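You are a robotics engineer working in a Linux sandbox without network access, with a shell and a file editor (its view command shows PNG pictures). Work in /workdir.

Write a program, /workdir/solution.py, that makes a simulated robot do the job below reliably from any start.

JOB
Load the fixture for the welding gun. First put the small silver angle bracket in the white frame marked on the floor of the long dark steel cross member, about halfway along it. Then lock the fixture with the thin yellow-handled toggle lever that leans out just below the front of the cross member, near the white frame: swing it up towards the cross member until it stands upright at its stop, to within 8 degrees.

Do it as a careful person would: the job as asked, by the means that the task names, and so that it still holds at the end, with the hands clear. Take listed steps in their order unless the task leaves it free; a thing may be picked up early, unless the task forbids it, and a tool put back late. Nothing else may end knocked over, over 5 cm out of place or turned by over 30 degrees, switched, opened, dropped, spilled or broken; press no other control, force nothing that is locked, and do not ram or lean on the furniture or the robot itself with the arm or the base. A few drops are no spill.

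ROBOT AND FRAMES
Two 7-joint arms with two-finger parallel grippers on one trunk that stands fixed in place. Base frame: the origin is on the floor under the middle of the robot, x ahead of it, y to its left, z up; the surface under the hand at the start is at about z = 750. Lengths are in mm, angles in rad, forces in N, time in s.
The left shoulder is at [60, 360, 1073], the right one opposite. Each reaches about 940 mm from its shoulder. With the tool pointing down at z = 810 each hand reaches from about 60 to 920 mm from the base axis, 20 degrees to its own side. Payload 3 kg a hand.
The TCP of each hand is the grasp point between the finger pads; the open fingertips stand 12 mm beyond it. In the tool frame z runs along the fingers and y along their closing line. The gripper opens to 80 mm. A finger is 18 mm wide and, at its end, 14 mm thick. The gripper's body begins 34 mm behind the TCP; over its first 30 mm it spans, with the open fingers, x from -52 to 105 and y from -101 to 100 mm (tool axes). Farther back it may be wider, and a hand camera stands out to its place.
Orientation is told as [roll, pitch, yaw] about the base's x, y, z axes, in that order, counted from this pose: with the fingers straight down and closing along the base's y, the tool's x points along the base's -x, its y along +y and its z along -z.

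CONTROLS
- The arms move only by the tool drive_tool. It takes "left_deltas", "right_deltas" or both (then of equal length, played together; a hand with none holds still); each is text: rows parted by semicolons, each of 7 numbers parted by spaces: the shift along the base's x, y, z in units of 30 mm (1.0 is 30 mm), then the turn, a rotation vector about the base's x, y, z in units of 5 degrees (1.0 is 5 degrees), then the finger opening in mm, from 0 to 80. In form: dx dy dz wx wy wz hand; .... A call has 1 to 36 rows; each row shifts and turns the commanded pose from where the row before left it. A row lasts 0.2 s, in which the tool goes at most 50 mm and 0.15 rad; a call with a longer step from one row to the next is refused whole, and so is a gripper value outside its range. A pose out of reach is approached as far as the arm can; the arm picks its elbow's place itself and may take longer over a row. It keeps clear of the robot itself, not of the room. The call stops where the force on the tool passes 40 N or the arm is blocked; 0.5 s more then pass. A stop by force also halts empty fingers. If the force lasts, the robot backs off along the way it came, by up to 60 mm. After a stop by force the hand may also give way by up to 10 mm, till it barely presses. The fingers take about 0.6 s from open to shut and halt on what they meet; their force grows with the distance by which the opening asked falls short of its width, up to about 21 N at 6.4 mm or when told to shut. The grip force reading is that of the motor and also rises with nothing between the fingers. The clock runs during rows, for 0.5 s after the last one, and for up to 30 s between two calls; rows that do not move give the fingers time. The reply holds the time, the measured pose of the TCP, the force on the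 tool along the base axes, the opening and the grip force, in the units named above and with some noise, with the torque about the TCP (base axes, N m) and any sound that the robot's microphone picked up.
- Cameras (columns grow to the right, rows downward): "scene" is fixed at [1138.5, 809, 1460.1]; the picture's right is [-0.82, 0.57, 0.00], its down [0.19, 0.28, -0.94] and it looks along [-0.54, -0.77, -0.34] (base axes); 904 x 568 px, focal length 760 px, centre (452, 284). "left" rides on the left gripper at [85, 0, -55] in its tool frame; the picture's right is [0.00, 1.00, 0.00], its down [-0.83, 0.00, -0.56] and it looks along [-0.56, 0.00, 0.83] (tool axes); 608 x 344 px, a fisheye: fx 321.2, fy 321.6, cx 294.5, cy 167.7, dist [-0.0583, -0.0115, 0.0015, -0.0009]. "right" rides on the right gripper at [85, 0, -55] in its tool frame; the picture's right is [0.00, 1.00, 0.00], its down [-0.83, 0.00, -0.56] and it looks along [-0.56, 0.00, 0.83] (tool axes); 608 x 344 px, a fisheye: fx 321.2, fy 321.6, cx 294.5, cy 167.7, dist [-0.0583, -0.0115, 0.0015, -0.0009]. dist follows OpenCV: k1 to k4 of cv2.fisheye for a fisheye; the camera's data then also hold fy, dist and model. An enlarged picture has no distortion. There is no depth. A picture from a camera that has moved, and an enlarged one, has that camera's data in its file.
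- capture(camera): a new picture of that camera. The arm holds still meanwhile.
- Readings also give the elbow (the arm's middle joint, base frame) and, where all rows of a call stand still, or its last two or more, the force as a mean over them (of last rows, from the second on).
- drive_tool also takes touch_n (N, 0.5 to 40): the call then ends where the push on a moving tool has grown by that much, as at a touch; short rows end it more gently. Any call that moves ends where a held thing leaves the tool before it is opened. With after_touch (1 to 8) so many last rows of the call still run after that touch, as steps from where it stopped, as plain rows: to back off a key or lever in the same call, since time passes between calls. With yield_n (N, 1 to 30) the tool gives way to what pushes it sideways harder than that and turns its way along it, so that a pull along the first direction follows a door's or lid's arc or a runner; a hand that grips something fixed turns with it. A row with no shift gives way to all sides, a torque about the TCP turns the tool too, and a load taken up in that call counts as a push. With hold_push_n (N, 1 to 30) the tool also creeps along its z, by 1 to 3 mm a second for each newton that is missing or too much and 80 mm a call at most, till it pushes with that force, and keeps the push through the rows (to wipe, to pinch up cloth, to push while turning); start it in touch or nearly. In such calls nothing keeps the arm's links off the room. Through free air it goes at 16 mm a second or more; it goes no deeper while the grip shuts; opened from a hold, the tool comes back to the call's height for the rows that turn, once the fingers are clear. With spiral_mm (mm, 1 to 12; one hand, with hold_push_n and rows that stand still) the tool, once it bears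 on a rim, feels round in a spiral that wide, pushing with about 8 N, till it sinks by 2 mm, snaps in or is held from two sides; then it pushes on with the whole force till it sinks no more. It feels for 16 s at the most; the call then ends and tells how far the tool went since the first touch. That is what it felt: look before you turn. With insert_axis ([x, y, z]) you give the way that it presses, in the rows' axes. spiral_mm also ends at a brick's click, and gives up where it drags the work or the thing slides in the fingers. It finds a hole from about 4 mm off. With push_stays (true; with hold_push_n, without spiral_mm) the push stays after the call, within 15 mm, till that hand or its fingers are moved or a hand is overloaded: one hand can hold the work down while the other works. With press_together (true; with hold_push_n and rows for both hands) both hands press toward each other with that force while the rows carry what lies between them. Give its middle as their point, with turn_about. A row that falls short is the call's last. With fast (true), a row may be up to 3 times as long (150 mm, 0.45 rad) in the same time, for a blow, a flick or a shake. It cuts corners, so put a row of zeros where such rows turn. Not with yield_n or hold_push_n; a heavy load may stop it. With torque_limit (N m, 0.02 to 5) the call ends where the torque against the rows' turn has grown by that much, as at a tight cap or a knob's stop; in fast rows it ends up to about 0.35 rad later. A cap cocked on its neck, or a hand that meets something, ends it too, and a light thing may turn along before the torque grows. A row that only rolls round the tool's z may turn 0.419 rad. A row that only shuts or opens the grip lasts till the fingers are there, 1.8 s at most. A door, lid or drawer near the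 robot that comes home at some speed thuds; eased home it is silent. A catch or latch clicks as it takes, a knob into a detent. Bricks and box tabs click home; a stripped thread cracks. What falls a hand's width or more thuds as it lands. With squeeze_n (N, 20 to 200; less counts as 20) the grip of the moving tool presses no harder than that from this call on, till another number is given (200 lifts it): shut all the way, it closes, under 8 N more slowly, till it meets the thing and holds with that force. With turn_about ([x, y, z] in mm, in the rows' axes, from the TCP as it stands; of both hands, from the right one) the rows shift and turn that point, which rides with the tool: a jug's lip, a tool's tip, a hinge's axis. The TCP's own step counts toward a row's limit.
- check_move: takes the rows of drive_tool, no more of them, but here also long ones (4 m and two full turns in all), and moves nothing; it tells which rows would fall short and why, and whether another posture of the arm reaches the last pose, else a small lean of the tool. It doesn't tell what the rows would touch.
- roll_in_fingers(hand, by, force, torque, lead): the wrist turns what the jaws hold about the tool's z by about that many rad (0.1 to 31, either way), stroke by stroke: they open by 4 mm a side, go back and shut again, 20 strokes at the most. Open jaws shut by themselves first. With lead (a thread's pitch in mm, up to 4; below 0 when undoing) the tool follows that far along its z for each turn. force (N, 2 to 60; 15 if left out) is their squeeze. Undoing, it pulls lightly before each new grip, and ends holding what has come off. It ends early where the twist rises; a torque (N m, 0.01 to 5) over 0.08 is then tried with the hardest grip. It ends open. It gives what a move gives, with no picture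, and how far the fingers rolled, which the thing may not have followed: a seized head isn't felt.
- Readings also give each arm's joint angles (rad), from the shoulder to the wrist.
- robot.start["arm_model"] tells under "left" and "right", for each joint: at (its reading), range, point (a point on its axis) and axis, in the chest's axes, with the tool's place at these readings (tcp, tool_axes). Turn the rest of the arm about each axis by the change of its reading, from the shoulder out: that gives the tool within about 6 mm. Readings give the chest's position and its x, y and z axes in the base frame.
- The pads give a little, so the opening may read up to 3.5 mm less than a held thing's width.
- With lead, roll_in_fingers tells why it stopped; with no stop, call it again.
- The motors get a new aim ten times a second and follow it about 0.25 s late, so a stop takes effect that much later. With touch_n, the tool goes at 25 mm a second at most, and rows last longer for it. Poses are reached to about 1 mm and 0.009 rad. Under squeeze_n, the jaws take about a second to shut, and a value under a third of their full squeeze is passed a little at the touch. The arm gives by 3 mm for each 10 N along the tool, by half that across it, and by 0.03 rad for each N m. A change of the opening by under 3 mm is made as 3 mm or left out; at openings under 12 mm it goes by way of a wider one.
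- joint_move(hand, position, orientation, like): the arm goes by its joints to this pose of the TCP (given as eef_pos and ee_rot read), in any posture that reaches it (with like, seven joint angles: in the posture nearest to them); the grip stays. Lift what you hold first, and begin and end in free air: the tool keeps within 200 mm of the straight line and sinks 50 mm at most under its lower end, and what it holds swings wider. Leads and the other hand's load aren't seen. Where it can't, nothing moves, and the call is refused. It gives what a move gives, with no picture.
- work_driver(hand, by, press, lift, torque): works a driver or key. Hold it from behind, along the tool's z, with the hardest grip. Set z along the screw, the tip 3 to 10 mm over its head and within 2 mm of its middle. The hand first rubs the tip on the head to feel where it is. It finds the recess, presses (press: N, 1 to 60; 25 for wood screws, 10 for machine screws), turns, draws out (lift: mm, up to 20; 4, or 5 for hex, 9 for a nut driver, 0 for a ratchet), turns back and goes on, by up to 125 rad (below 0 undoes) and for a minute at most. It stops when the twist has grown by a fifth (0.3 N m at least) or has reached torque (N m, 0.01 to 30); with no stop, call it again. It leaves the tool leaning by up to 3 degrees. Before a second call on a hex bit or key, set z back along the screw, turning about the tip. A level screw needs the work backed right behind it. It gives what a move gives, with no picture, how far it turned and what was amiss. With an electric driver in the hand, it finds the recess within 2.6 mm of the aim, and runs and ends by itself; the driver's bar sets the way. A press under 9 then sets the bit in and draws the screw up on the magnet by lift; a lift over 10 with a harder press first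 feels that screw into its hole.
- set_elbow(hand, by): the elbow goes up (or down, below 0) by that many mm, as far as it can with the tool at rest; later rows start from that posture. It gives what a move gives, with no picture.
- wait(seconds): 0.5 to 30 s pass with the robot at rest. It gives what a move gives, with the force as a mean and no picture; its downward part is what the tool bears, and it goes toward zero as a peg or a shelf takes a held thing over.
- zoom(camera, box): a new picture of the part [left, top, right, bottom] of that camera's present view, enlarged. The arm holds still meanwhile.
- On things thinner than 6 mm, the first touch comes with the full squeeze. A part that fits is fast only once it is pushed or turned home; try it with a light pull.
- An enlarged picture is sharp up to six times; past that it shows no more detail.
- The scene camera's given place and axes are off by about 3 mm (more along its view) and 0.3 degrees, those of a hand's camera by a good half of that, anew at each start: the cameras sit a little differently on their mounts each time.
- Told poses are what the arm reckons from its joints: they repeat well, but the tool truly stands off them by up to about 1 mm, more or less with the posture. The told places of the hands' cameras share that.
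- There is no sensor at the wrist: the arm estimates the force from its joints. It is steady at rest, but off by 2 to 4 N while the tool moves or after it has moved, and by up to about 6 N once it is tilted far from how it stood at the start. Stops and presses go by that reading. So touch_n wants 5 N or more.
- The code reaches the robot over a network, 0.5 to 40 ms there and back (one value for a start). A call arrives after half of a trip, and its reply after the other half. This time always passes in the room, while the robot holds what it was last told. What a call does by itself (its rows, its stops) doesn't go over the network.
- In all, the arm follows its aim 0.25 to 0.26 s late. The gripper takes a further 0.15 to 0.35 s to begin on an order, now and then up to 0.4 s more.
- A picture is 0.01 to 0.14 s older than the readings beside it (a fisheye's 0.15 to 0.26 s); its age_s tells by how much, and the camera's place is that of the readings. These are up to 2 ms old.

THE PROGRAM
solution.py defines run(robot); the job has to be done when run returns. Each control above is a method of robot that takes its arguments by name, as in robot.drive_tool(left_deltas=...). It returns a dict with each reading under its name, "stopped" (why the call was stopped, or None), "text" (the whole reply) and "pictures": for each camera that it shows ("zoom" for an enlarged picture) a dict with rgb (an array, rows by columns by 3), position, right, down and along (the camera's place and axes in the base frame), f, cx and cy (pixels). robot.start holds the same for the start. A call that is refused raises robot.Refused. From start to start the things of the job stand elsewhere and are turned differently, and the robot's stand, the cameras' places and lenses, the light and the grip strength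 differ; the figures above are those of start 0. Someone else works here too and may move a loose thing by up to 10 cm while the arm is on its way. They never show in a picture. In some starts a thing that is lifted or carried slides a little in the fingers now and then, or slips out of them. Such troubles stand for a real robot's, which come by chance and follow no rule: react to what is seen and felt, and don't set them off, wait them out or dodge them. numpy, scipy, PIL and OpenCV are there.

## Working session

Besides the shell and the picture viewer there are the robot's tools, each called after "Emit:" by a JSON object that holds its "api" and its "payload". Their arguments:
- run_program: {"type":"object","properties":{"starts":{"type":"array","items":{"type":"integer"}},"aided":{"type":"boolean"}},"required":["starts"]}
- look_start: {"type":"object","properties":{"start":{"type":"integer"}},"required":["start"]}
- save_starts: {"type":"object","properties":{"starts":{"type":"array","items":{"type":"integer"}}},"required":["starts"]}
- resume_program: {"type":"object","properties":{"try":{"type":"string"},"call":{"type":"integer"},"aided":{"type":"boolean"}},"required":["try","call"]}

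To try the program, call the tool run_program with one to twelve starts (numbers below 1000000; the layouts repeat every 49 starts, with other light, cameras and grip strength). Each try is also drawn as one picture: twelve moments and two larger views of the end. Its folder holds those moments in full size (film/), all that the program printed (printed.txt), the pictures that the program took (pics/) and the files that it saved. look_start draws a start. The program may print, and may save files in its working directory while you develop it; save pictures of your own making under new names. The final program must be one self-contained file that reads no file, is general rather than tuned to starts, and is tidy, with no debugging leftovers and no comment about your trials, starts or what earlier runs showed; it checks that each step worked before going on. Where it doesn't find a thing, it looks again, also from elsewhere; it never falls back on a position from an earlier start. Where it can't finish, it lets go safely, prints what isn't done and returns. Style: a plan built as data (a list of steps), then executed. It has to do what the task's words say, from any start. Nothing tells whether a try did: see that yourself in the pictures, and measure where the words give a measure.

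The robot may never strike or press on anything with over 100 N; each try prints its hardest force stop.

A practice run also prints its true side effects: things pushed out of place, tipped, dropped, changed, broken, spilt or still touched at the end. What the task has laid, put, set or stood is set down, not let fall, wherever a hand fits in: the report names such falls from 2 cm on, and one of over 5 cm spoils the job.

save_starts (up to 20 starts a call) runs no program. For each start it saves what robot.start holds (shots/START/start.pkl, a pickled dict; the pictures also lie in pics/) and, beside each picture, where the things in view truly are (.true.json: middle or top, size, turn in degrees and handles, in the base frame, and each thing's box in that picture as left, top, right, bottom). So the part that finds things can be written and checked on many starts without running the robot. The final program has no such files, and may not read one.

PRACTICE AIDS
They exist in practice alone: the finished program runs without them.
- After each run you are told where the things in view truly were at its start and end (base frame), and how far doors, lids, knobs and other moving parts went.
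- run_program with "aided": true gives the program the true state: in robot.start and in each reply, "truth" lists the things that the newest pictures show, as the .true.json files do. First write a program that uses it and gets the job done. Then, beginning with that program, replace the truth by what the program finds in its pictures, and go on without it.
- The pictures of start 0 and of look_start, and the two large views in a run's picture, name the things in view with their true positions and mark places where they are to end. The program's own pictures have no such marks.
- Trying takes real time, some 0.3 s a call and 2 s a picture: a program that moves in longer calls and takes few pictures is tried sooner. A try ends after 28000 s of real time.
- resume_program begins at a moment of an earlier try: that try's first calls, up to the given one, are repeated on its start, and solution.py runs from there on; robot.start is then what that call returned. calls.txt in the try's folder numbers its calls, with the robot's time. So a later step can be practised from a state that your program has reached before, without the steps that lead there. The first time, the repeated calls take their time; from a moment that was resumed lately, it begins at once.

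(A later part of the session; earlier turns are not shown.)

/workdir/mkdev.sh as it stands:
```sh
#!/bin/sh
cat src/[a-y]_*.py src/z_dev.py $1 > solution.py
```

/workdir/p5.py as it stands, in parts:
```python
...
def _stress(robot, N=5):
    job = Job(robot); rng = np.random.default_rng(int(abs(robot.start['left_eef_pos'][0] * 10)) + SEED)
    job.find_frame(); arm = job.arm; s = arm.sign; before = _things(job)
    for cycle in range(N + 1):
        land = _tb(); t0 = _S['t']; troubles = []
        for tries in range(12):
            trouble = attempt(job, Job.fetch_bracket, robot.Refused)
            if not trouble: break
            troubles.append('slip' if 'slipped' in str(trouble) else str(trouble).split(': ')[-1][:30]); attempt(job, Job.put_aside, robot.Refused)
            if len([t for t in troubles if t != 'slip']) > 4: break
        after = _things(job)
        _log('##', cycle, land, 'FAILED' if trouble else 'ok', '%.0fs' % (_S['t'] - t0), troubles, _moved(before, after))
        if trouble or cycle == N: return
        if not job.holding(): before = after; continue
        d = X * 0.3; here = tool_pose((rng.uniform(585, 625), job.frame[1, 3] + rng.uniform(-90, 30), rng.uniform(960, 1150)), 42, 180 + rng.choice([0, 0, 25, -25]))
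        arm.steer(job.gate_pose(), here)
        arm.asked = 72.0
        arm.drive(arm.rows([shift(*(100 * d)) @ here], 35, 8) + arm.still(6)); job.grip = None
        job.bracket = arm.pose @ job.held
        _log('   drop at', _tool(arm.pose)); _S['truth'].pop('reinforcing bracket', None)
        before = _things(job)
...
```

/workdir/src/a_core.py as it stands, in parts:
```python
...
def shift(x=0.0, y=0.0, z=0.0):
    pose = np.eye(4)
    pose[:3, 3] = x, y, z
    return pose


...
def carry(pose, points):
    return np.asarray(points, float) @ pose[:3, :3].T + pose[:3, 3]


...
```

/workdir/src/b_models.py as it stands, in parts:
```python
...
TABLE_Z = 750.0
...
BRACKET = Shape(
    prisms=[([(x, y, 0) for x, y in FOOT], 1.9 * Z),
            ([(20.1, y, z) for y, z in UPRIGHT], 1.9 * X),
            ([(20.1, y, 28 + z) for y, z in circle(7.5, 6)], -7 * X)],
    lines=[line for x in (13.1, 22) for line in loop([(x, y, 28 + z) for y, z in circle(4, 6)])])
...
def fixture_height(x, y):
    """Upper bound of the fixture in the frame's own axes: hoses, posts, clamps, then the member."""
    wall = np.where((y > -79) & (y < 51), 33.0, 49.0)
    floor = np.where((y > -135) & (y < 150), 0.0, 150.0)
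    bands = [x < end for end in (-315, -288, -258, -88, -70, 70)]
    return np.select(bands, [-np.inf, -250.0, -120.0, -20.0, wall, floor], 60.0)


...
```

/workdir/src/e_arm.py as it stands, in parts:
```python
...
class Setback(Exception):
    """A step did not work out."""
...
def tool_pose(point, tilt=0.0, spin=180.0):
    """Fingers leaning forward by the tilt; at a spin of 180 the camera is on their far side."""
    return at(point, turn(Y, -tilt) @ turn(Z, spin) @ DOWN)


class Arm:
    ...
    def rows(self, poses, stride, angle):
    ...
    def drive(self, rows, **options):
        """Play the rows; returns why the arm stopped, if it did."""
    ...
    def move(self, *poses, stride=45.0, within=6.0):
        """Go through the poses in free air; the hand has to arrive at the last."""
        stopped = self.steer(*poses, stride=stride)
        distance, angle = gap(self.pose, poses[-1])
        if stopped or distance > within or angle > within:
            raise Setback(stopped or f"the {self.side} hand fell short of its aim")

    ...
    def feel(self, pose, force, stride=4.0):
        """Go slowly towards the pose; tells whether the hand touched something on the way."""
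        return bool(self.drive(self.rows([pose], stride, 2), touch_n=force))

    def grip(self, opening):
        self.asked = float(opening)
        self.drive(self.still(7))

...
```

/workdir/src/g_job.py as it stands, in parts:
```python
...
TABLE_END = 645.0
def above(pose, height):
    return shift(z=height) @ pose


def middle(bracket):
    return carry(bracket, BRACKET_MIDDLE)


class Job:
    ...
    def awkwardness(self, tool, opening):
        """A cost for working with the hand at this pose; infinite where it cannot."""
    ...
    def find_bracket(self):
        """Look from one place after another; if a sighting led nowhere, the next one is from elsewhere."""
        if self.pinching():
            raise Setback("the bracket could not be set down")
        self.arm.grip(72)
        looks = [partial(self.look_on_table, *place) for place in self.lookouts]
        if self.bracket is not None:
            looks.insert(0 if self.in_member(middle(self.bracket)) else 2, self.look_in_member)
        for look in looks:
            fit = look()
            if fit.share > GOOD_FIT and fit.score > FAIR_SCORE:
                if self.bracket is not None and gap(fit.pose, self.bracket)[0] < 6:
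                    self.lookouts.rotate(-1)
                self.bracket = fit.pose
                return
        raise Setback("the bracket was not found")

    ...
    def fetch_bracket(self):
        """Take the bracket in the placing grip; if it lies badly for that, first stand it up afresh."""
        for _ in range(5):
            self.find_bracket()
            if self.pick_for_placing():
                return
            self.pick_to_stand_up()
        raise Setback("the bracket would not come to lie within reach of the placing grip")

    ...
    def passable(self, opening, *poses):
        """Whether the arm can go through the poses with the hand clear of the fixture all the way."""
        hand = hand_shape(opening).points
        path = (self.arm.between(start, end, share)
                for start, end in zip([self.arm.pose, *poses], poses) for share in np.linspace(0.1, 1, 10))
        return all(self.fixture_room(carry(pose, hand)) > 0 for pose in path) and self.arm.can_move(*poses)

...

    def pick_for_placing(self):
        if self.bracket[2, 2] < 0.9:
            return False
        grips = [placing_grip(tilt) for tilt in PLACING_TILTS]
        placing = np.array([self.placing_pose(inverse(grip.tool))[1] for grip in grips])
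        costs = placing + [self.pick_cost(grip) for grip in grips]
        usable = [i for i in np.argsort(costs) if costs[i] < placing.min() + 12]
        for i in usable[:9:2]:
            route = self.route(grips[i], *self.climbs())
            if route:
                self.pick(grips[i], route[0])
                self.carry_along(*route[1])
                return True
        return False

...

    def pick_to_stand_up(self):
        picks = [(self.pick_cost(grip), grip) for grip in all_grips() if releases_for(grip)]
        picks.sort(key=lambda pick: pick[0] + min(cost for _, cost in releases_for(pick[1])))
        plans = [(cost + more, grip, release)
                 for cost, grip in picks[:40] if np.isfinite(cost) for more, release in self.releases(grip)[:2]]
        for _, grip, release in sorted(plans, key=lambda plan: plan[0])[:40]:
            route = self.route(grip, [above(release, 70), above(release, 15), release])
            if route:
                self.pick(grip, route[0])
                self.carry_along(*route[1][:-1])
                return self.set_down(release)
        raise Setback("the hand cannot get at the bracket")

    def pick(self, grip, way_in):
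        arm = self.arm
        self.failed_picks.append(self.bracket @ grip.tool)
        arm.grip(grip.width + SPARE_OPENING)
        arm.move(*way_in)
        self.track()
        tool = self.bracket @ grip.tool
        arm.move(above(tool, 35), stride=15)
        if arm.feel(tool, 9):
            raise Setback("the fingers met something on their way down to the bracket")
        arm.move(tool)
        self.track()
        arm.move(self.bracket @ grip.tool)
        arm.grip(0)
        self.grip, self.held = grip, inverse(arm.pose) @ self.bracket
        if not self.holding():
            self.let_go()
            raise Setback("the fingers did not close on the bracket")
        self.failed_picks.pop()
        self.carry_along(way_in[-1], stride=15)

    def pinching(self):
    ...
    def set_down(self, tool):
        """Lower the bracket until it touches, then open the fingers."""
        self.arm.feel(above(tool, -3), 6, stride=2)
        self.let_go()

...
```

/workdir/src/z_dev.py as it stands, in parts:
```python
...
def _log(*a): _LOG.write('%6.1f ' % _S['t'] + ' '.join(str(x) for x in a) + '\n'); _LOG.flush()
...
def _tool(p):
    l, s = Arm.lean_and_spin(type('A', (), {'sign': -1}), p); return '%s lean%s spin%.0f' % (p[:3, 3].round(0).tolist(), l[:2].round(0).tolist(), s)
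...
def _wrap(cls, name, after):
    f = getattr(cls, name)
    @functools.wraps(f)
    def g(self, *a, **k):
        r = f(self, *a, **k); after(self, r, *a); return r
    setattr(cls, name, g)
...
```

Emit:
{"api": "run_program", "payload": {"starts": [0,15,167,25], "aided": true}}

```text
start 0: the program ran to its end; ended at 297 s after 194 calls; force stops 0; side effects: bracket was dropped, not set down; reinforcing bracket was let fall 35 cm into its place; picture: runs/030_start0/film.png
truly, at the start (base frame, mm): reinforcing bracket middle [320.0, -85.0, 775.0], turned -90.0 degrees; white frame in the cross member top [970.0, 220.0, 1043.0], turned -90.0 degrees; yellow toggle lever middle [779.0, 116.0, 992.0], turned to 60.0 degrees (shut 0.0, open 60.0)
truly, at the end (base frame, mm): reinforcing bracket middle [640.0, 249.0, 772.0], turned -118.0 degrees; white frame in the cross member top [970.0, 220.0, 1043.0], turned -90.0 degrees; yellow toggle lever middle [779.0, 116.0, 992.0], turned to 60.0 degrees (shut 0.0, open 60.0)
truly, parts that move: yellow toggle lever turns from 0 (shut) to 60 (open) degrees: 60 at the start, 60 to 60 on the way, 60 at the end; green weld button slides from 0 (shut) to 4 (open) mm: -0 at the start, -0 to -0 on the way, -0 at the end; white jaw button slides from 0 (shut) to 4 (open) mm: -0 at the start, -0 to -0 on the way, -0 at the end; inner left clamp arm turns from -3 (shut) to 100 (open) degrees: -0.4 at the start, -0.4 to -0.4 on the way, -0.4 at the end; clamp switch turns from 0 (shut) to 60 (open) degrees: 0 at the start, 0 to 0 on the way, 0 at the end; blue reset button slides from 0 (shut) to 4 (open) mm: -0 at the start, -0 to -0 on the way, -0 at the end; weld switch turns from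 0 (shut) to 60 (open) degrees: 0 at the start, 0 to 0 on the way, 0 at the end; zero count button slides from 0 (shut) to 4 (open) mm: -0 at the start, -0 to -0 on the way, -0 at the end

start 15: the program ran to its end; ended at 194 s after 131 calls; force stops 0; side effects: bracket was dropped, not set down; reinforcing bracket was let fall 30 cm into its place; picture: runs/030_start15/film.png
truly, at the start (base frame, mm): reinforcing bracket middle [350.0, 150.0, 775.0], turned -90.0 degrees; white frame in the cross member top [970.0, 270.0, 1043.0], turned -90.0 degrees; yellow toggle lever middle [779.0, 166.0, 992.0], turned to 60.0 degrees (shut 0.0, open 60.0)
truly, at the end (base frame, mm): reinforcing bracket middle [630.0, 219.0, 772.0], turned -120.0 degrees; white frame in the cross member top [970.0, 270.0, 1043.0], turned -90.0 degrees; yellow toggle lever middle [779.0, 166.0, 992.0], turned to 60.0 degrees (shut 0.0, open 60.0)
truly, parts that move: yellow toggle lever turns from 0 (shut) to 60 (open) degrees: 60 at the start, 60 to 60 on the way, 60 at the end; green weld button slides from 0 (shut) to 4 (open) mm: -0 at the start, -0 to -0 on the way, -0 at the end

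start 167: the program ran to its end; ended at 242 s after 171 calls; force stops 0; side effects: bracket was dropped, not set down; reinforcing bracket was let fall 25 cm into its place; picture: runs/030_start167/film.png
truly, at the start (base frame, mm): reinforcing bracket middle [368.0, 100.0, 775.0], turned -90.0 degrees; white frame in the cross member top [970.0, 220.0, 1043.0], turned -90.0 degrees; yellow toggle lever middle [779.0, 116.0, 992.0], turned to 60.0 degrees (shut 0.0, open 60.0)
truly, at the end (base frame, mm): reinforcing bracket middle [649.0, 208.0, 772.0], turned -83.0 degrees; white frame in the cross member top [970.0, 220.0, 1043.0], turned -90.0 degrees; yellow toggle lever middle [779.0, 116.0, 992.0], turned to 60.0 degrees (shut 0.0, open 60.0)
truly, parts that move: yellow toggle lever turns from 0 (shut) to 60 (open) degrees: 60 at the start, 60 to 60 on the way, 60 at the end; green weld button slides from 0 (shut) to 4 (open) mm: -0 at the start, -0 to -0 on the way, -0 at the end; white jaw button slides from 0 (shut) to 4 (open) mm: -0 at the start, -0 to -0 on the way, -0 at the end; inner left clamp arm turns from -3 (shut) to 100 (open) degrees: -0.4 at the start, -0.4 to -0.4 on the way, -0.4 at the end

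start 25: the program ran to its end; ended at 327 s after 282 calls; force stops 0; side effects: bracket was dropped, not set down; reinforcing bracket was let fall 29 cm into its place; picture: runs/030_start25/film.png
truly, at the start (base frame, mm): reinforcing bracket middle [274.0, -300.0, 775.0], turned -90.0 degrees; white frame in the cross member top [970.0, -180.0, 1043.0], turned -90.0 degrees; yellow toggle lever middle [779.0, -284.0, 992.0], turned to 60.0 degrees (shut 0.0, open 60.0)
truly, at the end (base frame, mm): reinforcing bracket middle [631.0, -215.0, 772.0], turned -115.0 degrees; white frame in the cross member top [970.0, -180.0, 1043.0], turned -90.0 degrees; yellow toggle lever middle [779.0, -284.0, 992.0], turned to 60.0 degrees (shut 0.0, open 60.0)
truly, parts that move: yellow toggle lever turns from 0 (shut) to 60 (open) degrees: 60 at the start, 60 to 60 on the way, 60 at the end; outer left clamp arm turns from -3 (shut) to 100 (open) degrees: -0.4 at the start, -0.4 to -0.4 on the way, -0.4 at the end; inner left clamp arm turns from -3 (shut) to 100 (open) degrees: -0.4 at the start, -0.4 to -0.4 on the way, -0.4 at the end; green weld button slides from 0 (shut) to 4 (open) mm: -0 at the start, -0 to -0 on the way, -0 at the end; white jaw button slides from 0 (shut) to 4 (open) mm: -0 at the start, -0 to -0 on the way, -0 at the end; inner right clamp arm turns from -3 (shut) to 100 (open) degrees: -0.4 at the start, -0.4 to -0.4 on the way, -0.4 at the end
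```

```bash
cd /workdir; for d in runs/030_*; do echo "== $d"; grep -E "##|route|stop: .*force on the tool (passed|was)|Trace|Error" $d/log.txt | cut -c1-170 | head -32; done
```

```text
== runs/030_start0
  33.8 route [339.0, -88.0, 792.0] lean[-0.0, -46.0] spin180 w 50 -> [462.0, 152.0, 1180.0] lean[0.0, -42.0] spin180 2 3 cost 2.6
  63.6 ## 0 [320.0, -85.0, 775.0] t0 y-90.0 ok 42s [] []
  88.3 route [529.0, 117.0, 778.0] lean[46.0, 5.0] spin-84 w 50 -> [474.0, 152.0, 786.0] lean[0.0, 32.0] spin180 2 4 cost 3.5
 144.0 route [499.0, 147.0, 788.0] lean[-1.0, -46.0] spin178 w 50 -> [462.0, 152.0, 1180.0] lean[0.0, -42.0] spin180 2 3 cost 2.6
 172.0 ## 1 [527.0, 120.0, 752.0] t135 y6.0 ok 95s [] []
 297.3 ## 2 [640.0, 249.0, 772.0] t0 y-118.0 FAILED 114s ['the hand cannot get at the bra', 'the hand cannot get at the bra', 'the hand cannot get at the bra', 'the hand 
== runs/030_start15
  33.0 route [367.0, 150.0, 791.0] lean[0.0, -46.0] spin180 w 50 -> [504.0, 224.0, 1180.0] lean[0.0, -42.0] spin180 2 3 cost 2.6
  62.5 ## 0 [350.0, 150.0, 775.0] t0 y-90.0 ok 41s [] []
 194.4 ## 1 [630.0, 219.0, 772.0] t0 y-120.0 FAILED 121s ['the hand cannot get at the bra', 'the hand cannot get at the bra', 'the hand cannot get at the bra', 'the hand 
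== runs/030_start167
  33.7 route [386.0, 102.0, 788.0] lean[-0.0, -44.0] spin180 w 50 -> [522.0, 180.0, 1180.0] lean[0.0, -42.0] spin180 2 3 cost 2.5
  62.9 ## 0 [368.0, 100.0, 775.0] t0 y-90.0 ok 41s [] []
  84.7 route [620.0, 162.0, 786.0] lean[3.0, -45.0] spin184 w 50 -> [524.0, 180.0, 1180.0] lean[0.0, -42.0] spin180 2 3 cost 2.5
 113.2 ## 1 [601.0, 159.0, 772.0] t0 y-86.0 ok 40s [] []
 241.7 ## 2 [649.0, 208.0, 772.0] t0 y-83.0 FAILED 115s ['the hand cannot get at the bra', 'the hand cannot get at the bra', 'the hand cannot get at the bra', 'the hand c
== runs/030_start25
  49.0 route [292.0, -298.0, 787.0] lean[-0.0, 10.0] spin180 w 50 -> [503.0, -140.0, 784.0] lean[0.0, 10.0] spin180 2 4 cost 1.1
  81.6 route [272.0, -227.0, 787.0] lean[-1.0, 10.0] spin185 w 50 -> [503.0, -140.0, 784.0] lean[0.0, 10.0] spin180 2 4 cost 1.2
 114.2 route [272.0, -227.0, 787.0] lean[-2.0, 20.0] spin5 w 50 -> [497.0, -140.0, 794.0] lean[0.0, 5.0] spin0 2 4 cost 2.8
 166.4 route [496.0, -141.0, 788.0] lean[-2.0, -37.0] spin177 w 50 -> [490.0, -140.0, 1180.0] lean[0.0, -42.0] spin180 2 3 cost 2.1
 194.6 ## 0 [274.0, -300.0, 775.0] t0 y-90.0 ok 157s ['the bracket is not where it wa', 'the right hand fell short of i'] []
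 327.1 ## 1 [631.0, -215.0, 772.0] t0 y-115.0 FAILED 120s ['the hand cannot get at the bra', 'the hand cannot get at the bra', 'the hand cannot get at the bra', 'the hand
```

```bash
cd /workdir && grep -v search runs/030_start25/log.txt | cut -c1-230 | sed -n 1,26p
```

```text
  44.8   legs [270.4, -299.0, 771.3] t0.1 y-89.8 0.73 137
  49.0   legs [271.4, -297.8, 774.5] t0.0 y-89.9 0.69 119
  49.0 found [271.4, -297.8, 774.5] t0.0 y-89.9 | true [274.0, -300.0, 775.0] t0 y-90.0
  49.0   check: right hand would fall short: row 1, 2, 3 (row 1: the arm would meet the robot's body; short by 123.0 mm and 0.175 rad; another posture of the arm reac
  49.0   check: right hand would fall short: row 2, 3, 4 (row 2: the arm would meet the robot's body; short by 96.0 mm and 0.209 rad; another posture of the arm reach
  49.0   check: right hand would fall short: row 1, 2, 3 (row 1: the arm would meet the robot's body; short by 169.0 mm and 0.209 rad; another posture of the arm reac
  49.0   check: right hand would fall short: row 1, 2, 3 (row 1: the arm would meet the robot's body; short by 123.0 mm and 0.175 rad; another posture of the arm reac
  49.0   check: right hand would fall short: row 2, 3, 4 (row 2: the arm would meet the robot's body; short by 96.0 mm and 0.209 rad; another posture of the arm reach
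  49.0   check: right hand would fall short: row 1, 2, 3 (row 1: the arm would meet the robot's body; short by 169.0 mm and 0.209 rad; another posture of the arm reac
  49.0   check: right hand would fall short: row 1, 2, 3 (row 1: the arm would meet the robot's body; short by 87.0 mm and 0.209 rad; another posture of the arm reach
  49.0   check: right hand would fall short: row 2, 3, 4 (row 2: joint 4, 7 at its end (1 is at the shoulder); short by 41.0 mm and 0.105 rad; another posture of the 
  49.0   check: right hand would fall short: row 1, 2, 3 (row 1: joint 2, 4 at its end (1 is at the shoulder); short by 143.0 mm and 0.279 rad; another posture of the
  49.0   check: right hand would fall short: row 1, 2, 3 (row 1: the arm would meet the robot's body; short by 87.0 mm and 0.209 rad; another posture of the arm reach
  49.0   check: right hand would fall short: row 2, 3, 4 (row 2: joint 4, 7 at its end (1 is at the shoulder); short by 41.0 mm and 0.105 rad; another posture of the 
  49.0   check: right hand would fall short: row 1, 2, 3 (row 1: joint 2, 4 at its end (1 is at the shoulder); short by 143.0 mm and 0.279 rad; another posture of the
  49.0   check: right hand would fall short: row 1, 2, 3 (row 1: the arm would meet the robot's body; short by 119.0 mm and 0.175 rad; another posture of the arm reac
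  49.0   check: right hand would fall short: row 2, 3, 4 (row 2: joint 4 at its end (1 is at the shoulder); short by 84.0 mm and 0.175 rad; another posture of the arm
  49.0   check: right hand would fall short: row 1, 2, 3 (row 1: the arm would meet the robot's body; short by 167.0 mm and 0.209 rad; another posture of the arm reac
  49.0   check: right hand would fall short: row 1, 2, 3 (row 1: the arm would meet the robot's body; short by 119.0 mm and 0.175 rad; another posture of the arm reac
  49.0   check: right hand would fall short: row 2, 3, 4 (row 2: joint 4 at its end (1 is at the shoulder); short by 84.0 mm and 0.175 rad; another posture of the arm
  49.0   check: right hand would fall short: row 1, 2, 3 (row 1: the arm would meet the robot's body; short by 167.0 mm and 0.209 rad; another posture of the arm reac
  49.0 route [292.0, -298.0, 787.0] lean[-0.0, 10.0] spin180 w 50 -> [503.0, -140.0, 784.0] lean[0.0, 10.0] spin180 2 4 cost 1.1
  61.7 == fetch_bracket the bracket is not where it was  last fit [269.6, -297.6, 771.3] t21.8 y-89.4 0.14 | true [253.0, -231.0, 775.0] t0 y-85.0 [-0.7, -0.6, 1.3, 3.0, 1.0, 0.8, -3.6] (41s real)
  70.6 == put_aside ok  [0.5, -0.7, 0.1, 2.4, -0.2, 1.1, -2.4] (8s real)
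  77.5   legs [250.1, -229.1, 772.8] t0.2 y-84.9 0.69 115
  81.6   legs [250.7, -228.7, 774.4] t0.1 y-84.9 0.66 108
```

```bash
cd /workdir && grep -v -E "search|check:" runs/030_start25/log.txt | cut -c1-250 | sed -n 9,24p
```

```text
  81.6 found [250.7, -228.7, 774.4] t0.1 y-84.9 | true [253.0, -231.0, 775.0] t0 y-85.0
  81.6 route [272.0, -227.0, 787.0] lean[-1.0, 10.0] spin185 w 50 -> [503.0, -140.0, 784.0] lean[0.0, 10.0] spin180 2 4 cost 1.2
  93.7 track [250.4, -229.3, 775.7] t0.2 y-85.1 0.64 | true [253.0, -231.0, 775.0] t0 y-85.0
  94.6   move failed [272.0, -227.0, 837.0] lean[-1.0, 10.0] spin185 aim [271.0, -228.0, 823.0] lean[-1.0, 10.0] spin185 [1.489, -0.492, -1.292, 3.03, -0.813, 0.618, -2.199]
  94.6 == fetch_bracket the right hand fell short of its aim  last fit [250.4, -229.3, 775.7] t0.2 y-85.1 0.64 | true [253.0, -231.0, 775.0] t0 y-85.0 [1.5, -0.5, -1.3, 3.0, -0.8, 0.6, -2.2] (50s real)
 103.1 == put_aside ok  [0.5, -0.7, 0.1, 2.4, -0.2, 1.1, -2.4] (8s real)
 110.0   legs [250.1, -229.1, 772.8] t0.2 y-84.8 0.67 110
 114.2   legs [250.6, -228.9, 774.1] t0.1 y-85.0 0.66 108
 114.2 found [250.6, -228.9, 774.1] t0.1 y-85.0 | true [253.0, -231.0, 775.0] t0 y-85.0
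 114.2 route [272.0, -227.0, 787.0] lean[-2.0, 20.0] spin5 w 50 -> [497.0, -140.0, 794.0] lean[0.0, 5.0] spin0 2 4 cost 2.8
 130.0 track [257.3, -231.3, 773.1] t0.1 y-85.0 0.72 | true [253.0, -231.0, 775.0] t0 y-85.0
 135.4 track [256.9, -231.5, 774.0] t0.2 y-85.1 0.71 | true [253.0, -231.0, 775.0] t0 y-85.0
 146.9   stop: stopped in row 9 (right hand): the force on the tool changed by as much as was asked; the 
 149.0 let go [498.0, -140.0, 794.0] lean[0.0, 5.0] spin-0 aim [497.3, -140.0, 794.5]
 161.6   legs [477.0, -143.4, 763.4] t0.6 y-93.1 0.81 144
 166.4   legs [478.0, -140.1, 771.5] t0.4 y-92.6 0.74 137
```

```bash
cd /workdir && python - <<'E'
def sub(p,pairs):
    s=open(p).read()
    for a,b in pairs:
        assert s.count(a)==1,(p,a,s.count(a)); s=s.replace(a,b)
    open(p,'w').write(s)
sub('src/g_job.py',[('''        """Take the bracket in the placing grip; if it lies badly for that, first stand it up afresh."""
        for _ in range(5):
            self.find_bracket()
            if self.pick_for_placing():
                return
            self.pick_to_stand_up()
''','''        """Take the bracket in the placing grip; if it lies badly for that, first bring it to lie better."""
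        for _ in range(6):
            self.find_bracket()
            if self.pick_for_placing():
                return
            if not (self.stand_afresh() or self.slide_clear()):
                raise Setback("the hand cannot get at the bracket")
'''),
('''    def pick_to_stand_up(self):
''','''    def stand_afresh(self):
        """Take the bracket in any grip and set it down on the bare table; tells whether there was a way."""
'''),
('''                return self.set_down(release)
        raise Setback("the hand cannot get at the bracket")
''','''                self.set_down(release)
                return True
        return False

    def slide_clear(self):
        """Press the shut fingertips on the bracket's flatter leg and slide it away from the fixture's foot."""
        if not 560 < middle(self.bracket)[0] < TABLE_END + 40:
            return False
        arm, slide = self.arm, shift(-55)
        x, y, _ = carry(self.bracket, (-6, 0, 1) if abs(self.bracket[2, 2]) > 0.7 else (21, 0, 28))
        presses = [tool_pose((x - short, y, TABLE_Z + 2), tilt, spin) @ shift(edge, 0, -12)
                   for short in (0, 6, 12) for spin, edge in ((180, 9), (0, -9)) for tilt in range(10, 51, 10)]
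        costs = [self.awkwardness(press, 0) + self.awkwardness(slide @ press, 0) for press in presses]
        for i in np.argsort(costs)[:np.isfinite(costs).sum()]:
            way_in = [shift(-90, 0, 160) @ presses[i], above(presses[i], 60)]
            if self.passable(0, *way_in, presses[i], slide @ presses[i]):
                arm.grip(0)
                arm.move(*way_in)
                arm.feel(above(presses[i], -4), 6)
                arm.drive(arm.rows([slide @ arm.pose], 6, 2), hold_push_n=6, insert_axis=[0, 0, -1])
                arm.move(above(arm.pose, 70), stride=15)
                return True
        return False
'''),
("    def pick_for_placing(self):\n","    def pick_for_placing(self):\n        \"\"\"Take the bracket in the placing grip and lift it; tells whether there was a way.\"\"\"\n"),
])
s=open('src/z_dev.py').read()
s+="_wrap(Job, 'slide_clear', lambda j, r: _log('slid', r, _tool(j.arm.pose)))\n"
open('src/z_dev.py','w').write(s)
E
sed -i 's/> 4: break/> 1: break/' p5.py; ./mkdev.sh p5.py
```

```text
(no output)
```

Emit:
{"api": "run_program", "payload": {"starts": [0,15,167,25], "aided": true}}

```text
start 0: the program ran to its end; ended at 376 s after 198 calls; force stops 0; side effects: bracket was dropped, not set down; reinforcing bracket was let fall 34 cm into its place; picture: runs/031_start0/film.png
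truly, at the start (base frame, mm): reinforcing bracket middle [320.0, -85.0, 775.0], turned -90.0 degrees; white frame in the cross member top [970.0, 220.0, 1043.0], turned -90.0 degrees; yellow toggle lever middle [779.0, 116.0, 992.0], turned to 60.0 degrees (shut 0.0, open 60.0)
truly, at the end (base frame, mm): reinforcing bracket middle [661.0, 241.0, 772.0], turned -128.0 degrees; white frame in the cross member top [970.0, 220.0, 1043.0], turned -90.0 degrees; yellow toggle lever middle [779.0, 116.0, 992.0], turned to 60.0 degrees (shut 0.0, open 60.0)
truly, parts that move: yellow toggle lever turns from 0 (shut) to 60 (open) degrees: 60 at the start, 60 to 60 on the way, 60 at the end; green weld button slides from 0 (shut) to 4 (open) mm: -0 at the start, -0 to -0 on the way, -0 at the end; white jaw button slides from 0 (shut) to 4 (open) mm: -0 at the start, -0 to -0 on the way, -0 at the end; inner left clamp arm turns from -3 (shut) to 100 (open) degrees: -0.4 at the start, -0.4 to -0.4 on the way, -0.4 at the end; clamp switch turns from 0 (shut) to 60 (open) degrees: 0 at the start, 0 to 0 on the way, 0 at the end; blue reset button slides from 0 (shut) to 4 (open) mm: -0 at the start, -0 to -0 on the way, -0 at the end; weld switch turns from 0 (shut) to 60 (open) degrees: 0 at the start, 0 to 0 on the way, 0 at the end; zero count button slides from 0 (shut) to 4 (open) mm: -0 at the start, -0 to -0 on the way, -0 at the end

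start 15: the program ran to its end; ended at 509 s after 213 calls; force stops 0; side effects: bracket was dropped, not set down; reinforcing bracket was let fall 19 cm into its place; picture: runs/031_start15/film.png
truly, at the start (base frame, mm): reinforcing bracket middle [350.0, 150.0, 775.0], turned -90.0 degrees; white frame in the cross member top [970.0, 270.0, 1043.0], turned -90.0 degrees; yellow toggle lever middle [779.0, 166.0, 992.0], turned to 60.0 degrees (shut 0.0, open 60.0)
truly, at the end (base frame, mm): reinforcing bracket middle [678.0, 249.0, 772.0], turned -30.0 degrees; white frame in the cross member top [970.0, 270.0, 1043.0], turned -90.0 degrees; yellow toggle lever middle [779.0, 166.0, 992.0], turned to 60.0 degrees (shut 0.0, open 60.0)
truly, parts that move: yellow toggle lever turns from 0 (shut) to 60 (open) degrees: 60 at the start, 60 to 60 on the way, 60 at the end; green weld button slides from 0 (shut) to 4 (open) mm: -0 at the start, -0 to -0 on the way, -0 at the end; clamp switch turns from 0 (shut) to 60 (open) degrees: 0 at the start, 0 to 0 on the way, 0 at the end; weld switch turns from 0 (shut) to 60 (open) degrees: 0 at the start, 0 to 0 on the way, 0 at the end; blue reset button slides from 0 (shut) to 4 (open) mm: -0 at the start, -0 to -0 on the way, -0 at the end; program dial turns from 0 (shut) to 90 (open) degrees: 0 at the start, 0 to 0 on the way, 0 at the end; zero count button slides from 0 (shut) to 4 (open) mm: -0 at the start, -0 to -0 on the way, -0 at the end; red stop button slides from 0 (shut) to 8 (open) mm: 0 at the start, 0 to 0 on the way, 0 at the end

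start 167: the program ran to its end; ended at 804 s after 392 calls; force stops 0; side effects: bracket was dropped, not set down; reinforcing bracket was let fall 36 cm into its place; picture: runs/031_start167/film.png
truly, at the start (base frame, mm): reinforcing bracket middle [368.0, 100.0, 775.0], turned -90.0 degrees; white frame in the cross member top [970.0, 220.0, 1043.0], turned -90.0 degrees; yellow toggle lever middle [779.0, 116.0, 992.0], turned to 60.0 degrees (shut 0.0, open 60.0)
truly, at the end (base frame, mm): reinforcing bracket middle [649.0, 265.0, 752.0], turned 42.0 degrees; white frame in the cross member top [970.0, 220.0, 1043.0], turned -90.0 degrees; yellow toggle lever middle [779.0, 116.0, 992.0], turned to 60.0 degrees (shut 0.0, open 60.0)
truly, parts that move: yellow toggle lever turns from 0 (shut) to 60 (open) degrees: 60 at the start, 60 to 60 on the way, 60 at the end; green weld button slides from 0 (shut) to 4 (open) mm: -0 at the start, -0 to -0 on the way, -0 at the end; white jaw button slides from 0 (shut) to 4 (open) mm: -0 at the start, -0 to -0 on the way, -0 at the end; inner left clamp arm turns from -3 (shut) to 100 (open) degrees: -0.4 at the start, -0.4 to -0.4 on the way, -0.4 at the end; clamp switch turns from 0 (shut) to 60 (open) degrees: 0 at the start, 0 to 0 on the way, 0 at the end; weld switch turns from 0 (shut) to 60 (open) degrees: 0 at the start, 0 to 0 on the way, 0 at the end; blue reset button slides from 0 (shut) to 4 (open) mm: -0 at the start, -0 to -0 on the way, -0 at the end; zero count button slides from 0 (shut) to 4 (open) mm: -0 at the start, -0 to -0 on the way, -0 at the end

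start 25: the program ran to its end; ended at 547 s after 276 calls; force stops 0; side effects: bracket was dropped, not set down; reinforcing bracket was let fall 30 cm into its place; picture: runs/031_start25/film.png
truly, at the start (base frame, mm): reinforcing bracket middle [274.0, -300.0, 775.0], turned -90.0 degrees; white frame in the cross member top [970.0, -180.0, 1043.0], turned -90.0 degrees; yellow toggle lever middle [779.0, -284.0, 992.0], turned to 60.0 degrees (shut 0.0, open 60.0)
truly, at the end (base frame, mm): reinforcing bracket middle [613.0, -137.0, 772.0], turned 52.0 degrees; white frame in the cross member top [970.0, -180.0, 1043.0], turned -90.0 degrees; yellow toggle lever middle [779.0, -284.0, 992.0], turned to 60.0 degrees (shut 0.0, open 60.0)
truly, parts that move: yellow toggle lever turns from 0 (shut) to 60 (open) degrees: 60 at the start, 60 to 60 on the way, 60 at the end; outer left clamp arm turns from -3 (shut) to 100 (open) degrees: -0.4 at the start, -0.4 to -0.4 on the way, -0.4 at the end; inner left clamp arm turns from -3 (shut) to 100 (open) degrees: -0.4 at the start, -0.4 to -0.4 on the way, -0.4 at the end; green weld button slides from 0 (shut) to 4 (open) mm: -0 at the start, -0 to -0 on the way, -0 at the end; white jaw button slides from 0 (shut) to 4 (open) mm: -0 at the start, -0 to -0 on the way, -0 at the end; inner right clamp arm turns from -3 (shut) to 100 (open) degrees: -0.4 at the start, -0.4 to -0.4 on the way, -0.4 at the end; green cooling water valve turns from 0 (shut) to 90 (open) degrees: 0 at the start, 0 to 0 on the way, 0 at the end; blue air valve turns from 0 (shut) to 90 (open) degrees: 0 at the start, 0 to 0 on the way, 0 at the end
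```

```bash
cd /workdir; for d in runs/031_*; do echo "== $d"; grep -E "##|slid|found|stop: .*force on the tool (passed|was)|Trace|Error" $d/log.txt | cut -c1-170 | head -32; done
```

```text
== runs/031_start0
  34.2 found [322.0, -87.5, 775.5] t0.9 y-90.2 | true [320.0, -85.0, 775.0] t0 y-90.0
  63.8 ## 0 [320.0, -85.0, 775.0] t0 y-90.0 ok 42s [] []
  88.9 found [612.6, 160.4, 774.2] t90.4 y-72.6 | true [611.0, 162.0, 772.0] t90 y-73.0
 132.6 found [473.5, 149.9, 772.6] t89.6 y-89.5 | true [471.0, 152.0, 772.0] t90 y-89.0
 180.3 found [441.3, 147.4, 769.9] t0.7 y-89.4 | true [440.0, 150.0, 772.0] t0 y-90.0
 210.8 ## 1 [611.0, 162.0, 772.0] t90 y-73.0 ok 133s [] []
 286.1 found [663.4, 238.8, 771.0] t0.7 y-127.9 | true [661.0, 241.0, 772.0] t0 y-128.0
 286.1 slid False [540.0, 330.0, 1060.0] lean[-0.0, -26.0] spin180
 360.4 found [663.2, 238.8, 771.0] t0.7 y-128.0 | true [661.0, 241.0, 772.0] t0 y-128.0
 360.4 slid False [539.0, 330.0, 1060.0] lean[0.0, -26.0] spin180
 376.2 ## 2 [661.0, 241.0, 772.0] t0 y-128.0 FAILED 154s ['the hand cannot get at the bra', 'the hand cannot get at the bra'] []
== runs/031_start15
  32.6 found [349.6, 150.0, 775.5] t0.5 y-90.0 | true [350.0, 150.0, 775.0] t0 y-90.0
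  62.9 ## 0 [350.0, 150.0, 775.0] t0 y-90.0 ok 41s [] []
  85.2 found [591.7, 232.2, 772.3] t0.7 y-82.9 | true [592.0, 233.0, 772.0] t0 y-83.0
 114.2 ## 1 [592.0, 233.0, 772.0] t0 y-83.0 ok 40s [] []
 307.6 found [677.2, 248.6, 773.1] t90.2 y-30.4 | true [678.0, 249.0, 772.0] t90 y-30.0
 307.6 slid False [540.0, 330.0, 1060.0] lean[0.0, -26.0] spin180
 493.4 found [677.4, 248.8, 772.4] t90.1 y-30.5 | true [678.0, 249.0, 772.0] t90 y-30.0
 493.4 slid False [540.0, 330.0, 1060.0] lean[0.0, -26.0] spin180
 508.6 ## 2 [678.0, 249.0, 772.0] t90 y-30.0 FAILED 382s ['the hand cannot get at the bra', 'the hand cannot get at the bra'] []
== runs/031_start167
  33.7 found [369.0, 102.0, 771.8] t0.3 y-90.0 | true [368.0, 100.0, 775.0] t0 y-90.0
  63.4 ## 0 [368.0, 100.0, 775.0] t0 y-90.0 ok 42s [] []
  85.7 found [614.1, 163.9, 770.0] t0.3 y-89.1 | true [613.0, 162.0, 772.0] t0 y-89.0
 115.4 ## 1 [613.0, 162.0, 772.0] t0 y-89.0 ok 41s [] []
 140.4 found [619.2, 210.3, 770.1] t0.6 y-89.7 | true [618.0, 209.0, 772.0] t0 y-90.0
 191.8 found [515.4, 182.2, 769.4] t0.6 y-90.2 | true [514.0, 180.0, 772.0] t0 y-90.0
 221.8 ## 2 [618.0, 209.0, 772.0] t0 y-90.0 ok 93s [] []
 245.7 found [649.7, 268.1, 749.2] t136.1 y41.2 | true [648.0, 266.0, 752.0] t135 y41.0
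 263.0 slid True [570.0, 282.0, 833.0] lean[-0.0, -40.0] spin180
 277.6 found [649.7, 267.8, 748.4] t136.3 y41.5 | true [648.0, 266.0, 752.0] t135 y42.0
 294.6 slid True [570.0, 281.0, 842.0] lean[-0.0, -40.0] spin180
 311.3 found [649.4, 267.5, 750.0] t135.5 y41.4 | true [648.0, 266.0, 752.0] t135 y41.0
 325.7 slid True [623.0, 281.0, 865.0] lean[0.0, -39.0] spin180
 342.1 found [649.4, 267.6, 749.0] t136.0 y41.5 | true [648.0, 266.0, 752.0] t135 y41.0
 359.3 slid True [570.0, 281.0, 833.0] lean[0.0, -40.0] spin180
 422.7 found [649.6, 267.5, 749.6] t136.3 y41.5 | true [648.0, 266.0, 752.0] t135 y42.0
 441.1 slid True [569.0, 282.0, 842.0] lean[-0.0, -40.0] spin180
 455.5 found [649.4, 267.5, 749.5] t136.1 y41.4 | true [648.0, 266.0, 752.0] t135 y42.0
 473.0 slid True [569.0, 281.0, 842.0] lean[-0.0, -40.0] spin180
 495.8 found [649.9, 267.1, 750.2] t135.4 y41.9 | true [649.0, 266.0, 752.0] t135 y42.0
 510.7 slid True [622.0, 280.0, 863.0] lean[0.0, -39.0] spin180
 555.7 found [650.2, 267.1, 748.3] t136.1 y41.9 | true [649.0, 266.0, 752.0] t135 y42.0
 573.3 slid True [570.0, 282.0, 833.0] lean[-0.0, -40.0] spin179
 647.0 found [650.0, 266.9, 749.2] t136.1 y41.9 | true [649.0, 265.0, 752.0] t135 y42.0
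 664.2 slid True [569.0, 281.0, 841.0] lean[0.0, -40.0] spin180
 678.8 found [650.0, 266.7, 749.5] t136.1 y41.9 | true [649.0, 265.0, 752.0] t135 y42.0
 696.5 slid True [569.0, 281.0, 837.0] lean[-0.0, -40.0] spin180
 714.5 found [649.9, 266.8, 749.8] t135.5 y42.2 | true [649.0, 265.0, 752.0] t135 y42.0
 729.3 slid True [619.0, 280.0, 864.0] lean[0.0, -39.0] spin180
 773.6 found [650.3, 267.0, 749.1] t136.0 y42.1 | true [649.0, 265.0, 752.0] t135 y42.0
 790.9 slid True [570.0, 281.0, 832.0] lean[-0.0, -40.0] spin180
 803.5 ## 3 [648.0, 266.0, 752.0] t135 y41.0 FAILED 569s ['the bracket would not come to ', 'the bracket would not come to '] []
== runs/031_start25
  49.0 found [271.8, -298.0, 775.0] t0.1 y-89.9 | true [274.0, -300.0, 775.0] t0 y-90.0
  97.8 found [483.5, -137.5, 770.8] t0.4 y-89.6 | true [486.0, -140.0, 772.0] t0 y-90.0
 125.8 ## 0 [274.0, -300.0, 775.0] t0 y-90.0 ok 88s [] []
 287.4 found [656.3, -136.2, 772.0] t90.5 y52.2 | true [659.0, -138.0, 772.0] t90 y52.0
 304.7 slid True [581.0, -133.0, 834.0] lean[-0.0, -50.0] spin180
 319.6 found [609.7, -135.6, 770.0] t90.3 y52.0 | true [612.0, -138.0, 772.0] t90 y52.0
 355.4 found [609.7, -135.5, 770.2] t90.4 y51.9 | true [612.0, -138.0, 772.0] t90 y52.0
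 372.3 slid True [546.0, -132.0, 832.0] lean[0.0, -30.0] spin180
 387.8 found [609.3, -136.0, 771.6] t90.4 y52.0 | true [612.0, -138.0, 772.0] t90 y52.0
 405.9 slid True [545.0, -132.0, 833.0] lean[-0.0, -30.0] spin180
 421.7 found [609.6, -135.7, 771.3] t90.2 y51.9 | true [612.0, -138.0, 772.0] t90 y52.0
 438.4 slid True [546.0, -132.0, 832.0] lean[-0.0, -30.0] spin180
 452.6 found [610.0, -135.1, 772.0] t90.5 y51.8 | true [612.0, -138.0, 772.0] t90 y52.0
 469.6 slid True [546.0, -132.0, 833.0] lean[-0.0, -30.0] spin180
 484.5 found [610.3, -134.9, 770.6] t90.4 y51.7 | true [613.0, -137.0, 772.0] t90 y52.0
 501.9 slid True [547.0, -131.0, 832.0] lean[0.0, -30.0] spin180
 517.4 found [609.9, -135.3, 771.1] t90.4 y51.8 | true [613.0, -137.0, 772.0] t90 y52.0
 534.7 slid True [547.0, -131.0, 833.0] lean[-0.0, -30.0] spin180
 547.4 ## 1 [659.0, -138.0, 772.0] t90 y52.0 FAILED 409s ['the right hand fell short of i', 'the bracket would not come to '] []
```

```bash
cd /workdir && python - <<'E'
def sub(p,pairs):
    s=open(p).read()
    for a,b in pairs:
        assert s.count(a)==1,(p,a,s.count(a)); s=s.replace(a,b)
    open(p,'w').write(s)
s=open('src/g_job.py').read(); a=s.index("    def slide_clear("); b=s.index("    def pick(self")
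sub('src/g_job.py',[(s[a:b],'''    def drag_clear(self):
        """Pinch the bracket's top, however it is turned, and drag it away from the fixture's foot."""
        arm, drag, points = self.arm, shift(-75), carry(self.bracket, BRACKET.points)
        x, y, _ = points[points[:, 2] > points[:, 2].mean()].mean(0)
        if not 560 < x < TABLE_END + 50:
            return False
        tools = [tool_pose((x - short, y, TABLE_Z + z), tilt, spin)
                 for short in (0, 8, 16) for z in (22, 30) for spin in (0, 180) for tilt in range(10, 56, 5)]
        costs = [self.awkwardness(tool, 80) + self.awkwardness(drag @ tool, 80) + x - tool[0, 3] for tool in tools]
        for tool in (tools[i] for i in np.argsort(costs) if np.isfinite(costs[i])):
            way_in = [shift(-90, 0, 160) @ tool, above(tool, 50)]
            if self.passable(80, *way_in, tool, drag @ tool):
                arm.grip(80)
                arm.move(*way_in)
                arm.feel(tool, 9)
                arm.grip(0)
                arm.feel(drag @ arm.pose, 15)
                arm.grip(80)
                return True
        return False

'''),("self.slide_clear()","self.drag_clear()"),
("""        self.arm.grip(72)
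        looks =""","""        self.arm.grip(max(self.arm.asked, 72))
        looks =""")][:2])
sub('src/b_models.py',[("hoses, posts, clamps, then the member.","posts, clamps, then the member."),
("    bands = [x < end for end in (-315, -288, -258, -88, -70, 70)]\n    return np.select(bands, [-np.inf, -250.0, -120.0, -20.0, wall, floor], 60.0)",
"    return np.select([x < -288, x < -258, x < -88, x < -70, x < 70], [-np.inf, -120.0, -20.0, wall, floor], 60.0)")])
sub('src/z_dev.py',[("'slide_clear'","'drag_clear'")])
E
python - <<'E'
p='/workdir/src/g_job.py'; s=open(p).read()
a="""                arm.feel(drag @ arm.pose, 15)
                arm.grip(80)
"""
s=s.replace(a,a+"                arm.move(above(arm.pose, 50), stride=15)\n"); open(p,'w').write(s)
E
./mkdev.sh p5.py
```

```text
(no output)
```

Emit:
{"api": "run_program", "payload": {"starts": [0,15,167,25], "aided": true}}

```text
start 0: the program ran to its end; ended at 437 s after 272 calls; force stops 0; side effects: worn cap was pushed out of place; bracket is still touched; bracket was dropped, not set down; picture: runs/032_start0/film.png
truly, at the start (base frame, mm): reinforcing bracket middle [320.0, -85.0, 775.0], turned -90.0 degrees; white frame in the cross member top [970.0, 220.0, 1043.0], turned -90.0 degrees; yellow toggle lever middle [779.0, 116.0, 992.0], turned to 60.0 degrees (shut 0.0, open 60.0)
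truly, at the end (base frame, mm): reinforcing bracket middle [369.0, 130.0, 1221.0], turned -91.0 degrees; white frame in the cross member top [970.0, 220.0, 1043.0], turned -90.0 degrees; yellow toggle lever middle [779.0, 116.0, 992.0], turned to 60.0 degrees (shut 0.0, open 60.0)
truly, parts that move: yellow toggle lever turns from 0 (shut) to 60 (open) degrees: 60 at the start, 60 to 60 on the way, 60 at the end; green weld button slides from 0 (shut) to 4 (open) mm: -0 at the start, -0 to -0 on the way, -0 at the end; white jaw button slides from 0 (shut) to 4 (open) mm: -0 at the start, -0 to -0 on the way, -0 at the end; inner left clamp arm turns from -3 (shut) to 100 (open) degrees: -0.4 at the start, -0.4 to -0.4 on the way, -0.4 at the end; clamp switch turns from 0 (shut) to 60 (open) degrees: 0 at the start, 0 to 0 on the way, 0 at the end; blue reset button slides from 0 (shut) to 4 (open) mm: -0 at the start, -0 to -0 on the way, -0 at the end; weld switch turns from 0 (shut) to 60 (open) degrees: 0 at the start, 0 to 0 on the way, 0 at the end; zero count button slides from 0 (shut) to 4 (open) mm: -0 at the start, -0 to -0 on the way, -0 at the end

start 15: the program ran to its end; ended at 813 s after 376 calls; force stops 0; side effects: bracket is still touched; bracket was dropped, not set down; picture: runs/032_start15/film.png
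truly, at the start (base frame, mm): reinforcing bracket middle [350.0, 150.0, 775.0], turned -90.0 degrees; white frame in the cross member top [970.0, 270.0, 1043.0], turned -90.0 degrees; yellow toggle lever middle [779.0, 166.0, 992.0], turned to 60.0 degrees (shut 0.0, open 60.0)
truly, at the end (base frame, mm): reinforcing bracket middle [367.0, 130.0, 1221.0], turned -90.0 degrees; white frame in the cross member top [970.0, 270.0, 1043.0], turned -90.0 degrees; yellow toggle lever middle [779.0, 166.0, 992.0], turned to 60.0 degrees (shut 0.0, open 60.0)
truly, parts that move: yellow toggle lever turns from 0 (shut) to 60 (open) degrees: 60 at the start, 60 to 60 on the way, 60 at the end; green weld button slides from 0 (shut) to 4 (open) mm: -0 at the start, -0 to -0 on the way, -0 at the end; clamp switch turns from 0 (shut) to 60 (open) degrees: 0 at the start, 0 to 0 on the way, 0 at the end; weld switch turns from 0 (shut) to 60 (open) degrees: 0 at the start, 0 to 0 on the way, 0 at the end; blue reset button slides from 0 (shut) to 4 (open) mm: -0 at the start, -0 to -0 on the way, -0 at the end; program dial turns from 0 (shut) to 90 (open) degrees: 0 at the start, 0 to 0 on the way, 0 at the end; zero count button slides from 0 (shut) to 4 (open) mm: -0 at the start, -0 to -0 on the way, -0 at the end; red stop button slides from 0 (shut) to 8 (open) mm: 0 at the start, 0 to 0 on the way, 0 at the end

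start 167: the program ran to its end; ended at 471 s after 291 calls; force stops 0; side effects: bracket is still touched; bracket was dropped, not set down; picture: runs/032_start167/film.png
truly, at the start (base frame, mm): reinforcing bracket middle [368.0, 100.0, 775.0], turned -90.0 degrees; white frame in the cross member top [970.0, 220.0, 1043.0], turned -90.0 degrees; yellow toggle lever middle [779.0, 116.0, 992.0], turned to 60.0 degrees (shut 0.0, open 60.0)
truly, at the end (base frame, mm): reinforcing bracket middle [367.0, 130.0, 1223.0], turned -90.0 degrees; white frame in the cross member top [970.0, 220.0, 1043.0], turned -90.0 degrees; yellow toggle lever middle [779.0, 116.0, 992.0], turned to 60.0 degrees (shut 0.0, open 60.0)
truly, parts that move: yellow toggle lever turns from 0 (shut) to 60 (open) degrees: 60 at the start, 60 to 60 on the way, 60 at the end; green weld button slides from 0 (shut) to 4 (open) mm: -0 at the start, -0 to -0 on the way, -0 at the end; white jaw button slides from 0 (shut) to 4 (open) mm: -0 at the start, -0 to -0 on the way, -0 at the end; inner left clamp arm turns from -3 (shut) to 100 (open) degrees: -0.4 at the start, -0.4 to -0.4 on the way, -0.4 at the end

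start 25: the program ran to its end; ended at 909 s after 351 calls; force stops 0; side effects: bracket was dropped, not set down; reinforcing bracket was let fall 29 cm into its place; picture: runs/032_start25/film.png
truly, at the start (base frame, mm): reinforcing bracket middle [274.0, -300.0, 775.0], turned -90.0 degrees; white frame in the cross member top [970.0, -180.0, 1043.0], turned -90.0 degrees; yellow toggle lever middle [779.0, -284.0, 992.0], turned to 60.0 degrees (shut 0.0, open 60.0)
truly, at the end (base frame, mm): reinforcing bracket middle [662.0, -204.0, 772.0], turned -75.0 degrees; white frame in the cross member top [970.0, -180.0, 1043.0], turned -90.0 degrees; yellow toggle lever middle [779.0, -284.0, 992.0], turned to 60.0 degrees (shut 0.0, open 60.0)
truly, parts that move: yellow toggle lever turns from 0 (shut) to 60 (open) degrees: 60 at the start, 60 to 60 on the way, 60 at the end; outer left clamp arm turns from -3 (shut) to 100 (open) degrees: -0.4 at the start, -0.4 to -0.4 on the way, -0.4 at the end; inner left clamp arm turns from -3 (shut) to 100 (open) degrees: -0.4 at the start, -0.4 to -0.4 on the way, -0.4 at the end; green weld button slides from 0 (shut) to 4 (open) mm: -0 at the start, -0 to -0 on the way, -0 at the end; white jaw button slides from 0 (shut) to 4 (open) mm: -0 at the start, -0 to -0 on the way, -0 at the end; inner right clamp arm turns from -3 (shut) to 100 (open) degrees: -0.4 at the start, -0.4 to -0.4 on the way, -0.4 at the end; green cooling water valve turns from 0 (shut) to 90 (open) degrees: 0 at the start, 0 to 0 on the way, 0 at the end; blue air valve turns from 0 (shut) to 90 (open) degrees: 0 at the start, 0 to 0 on the way, 0 at the end
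```

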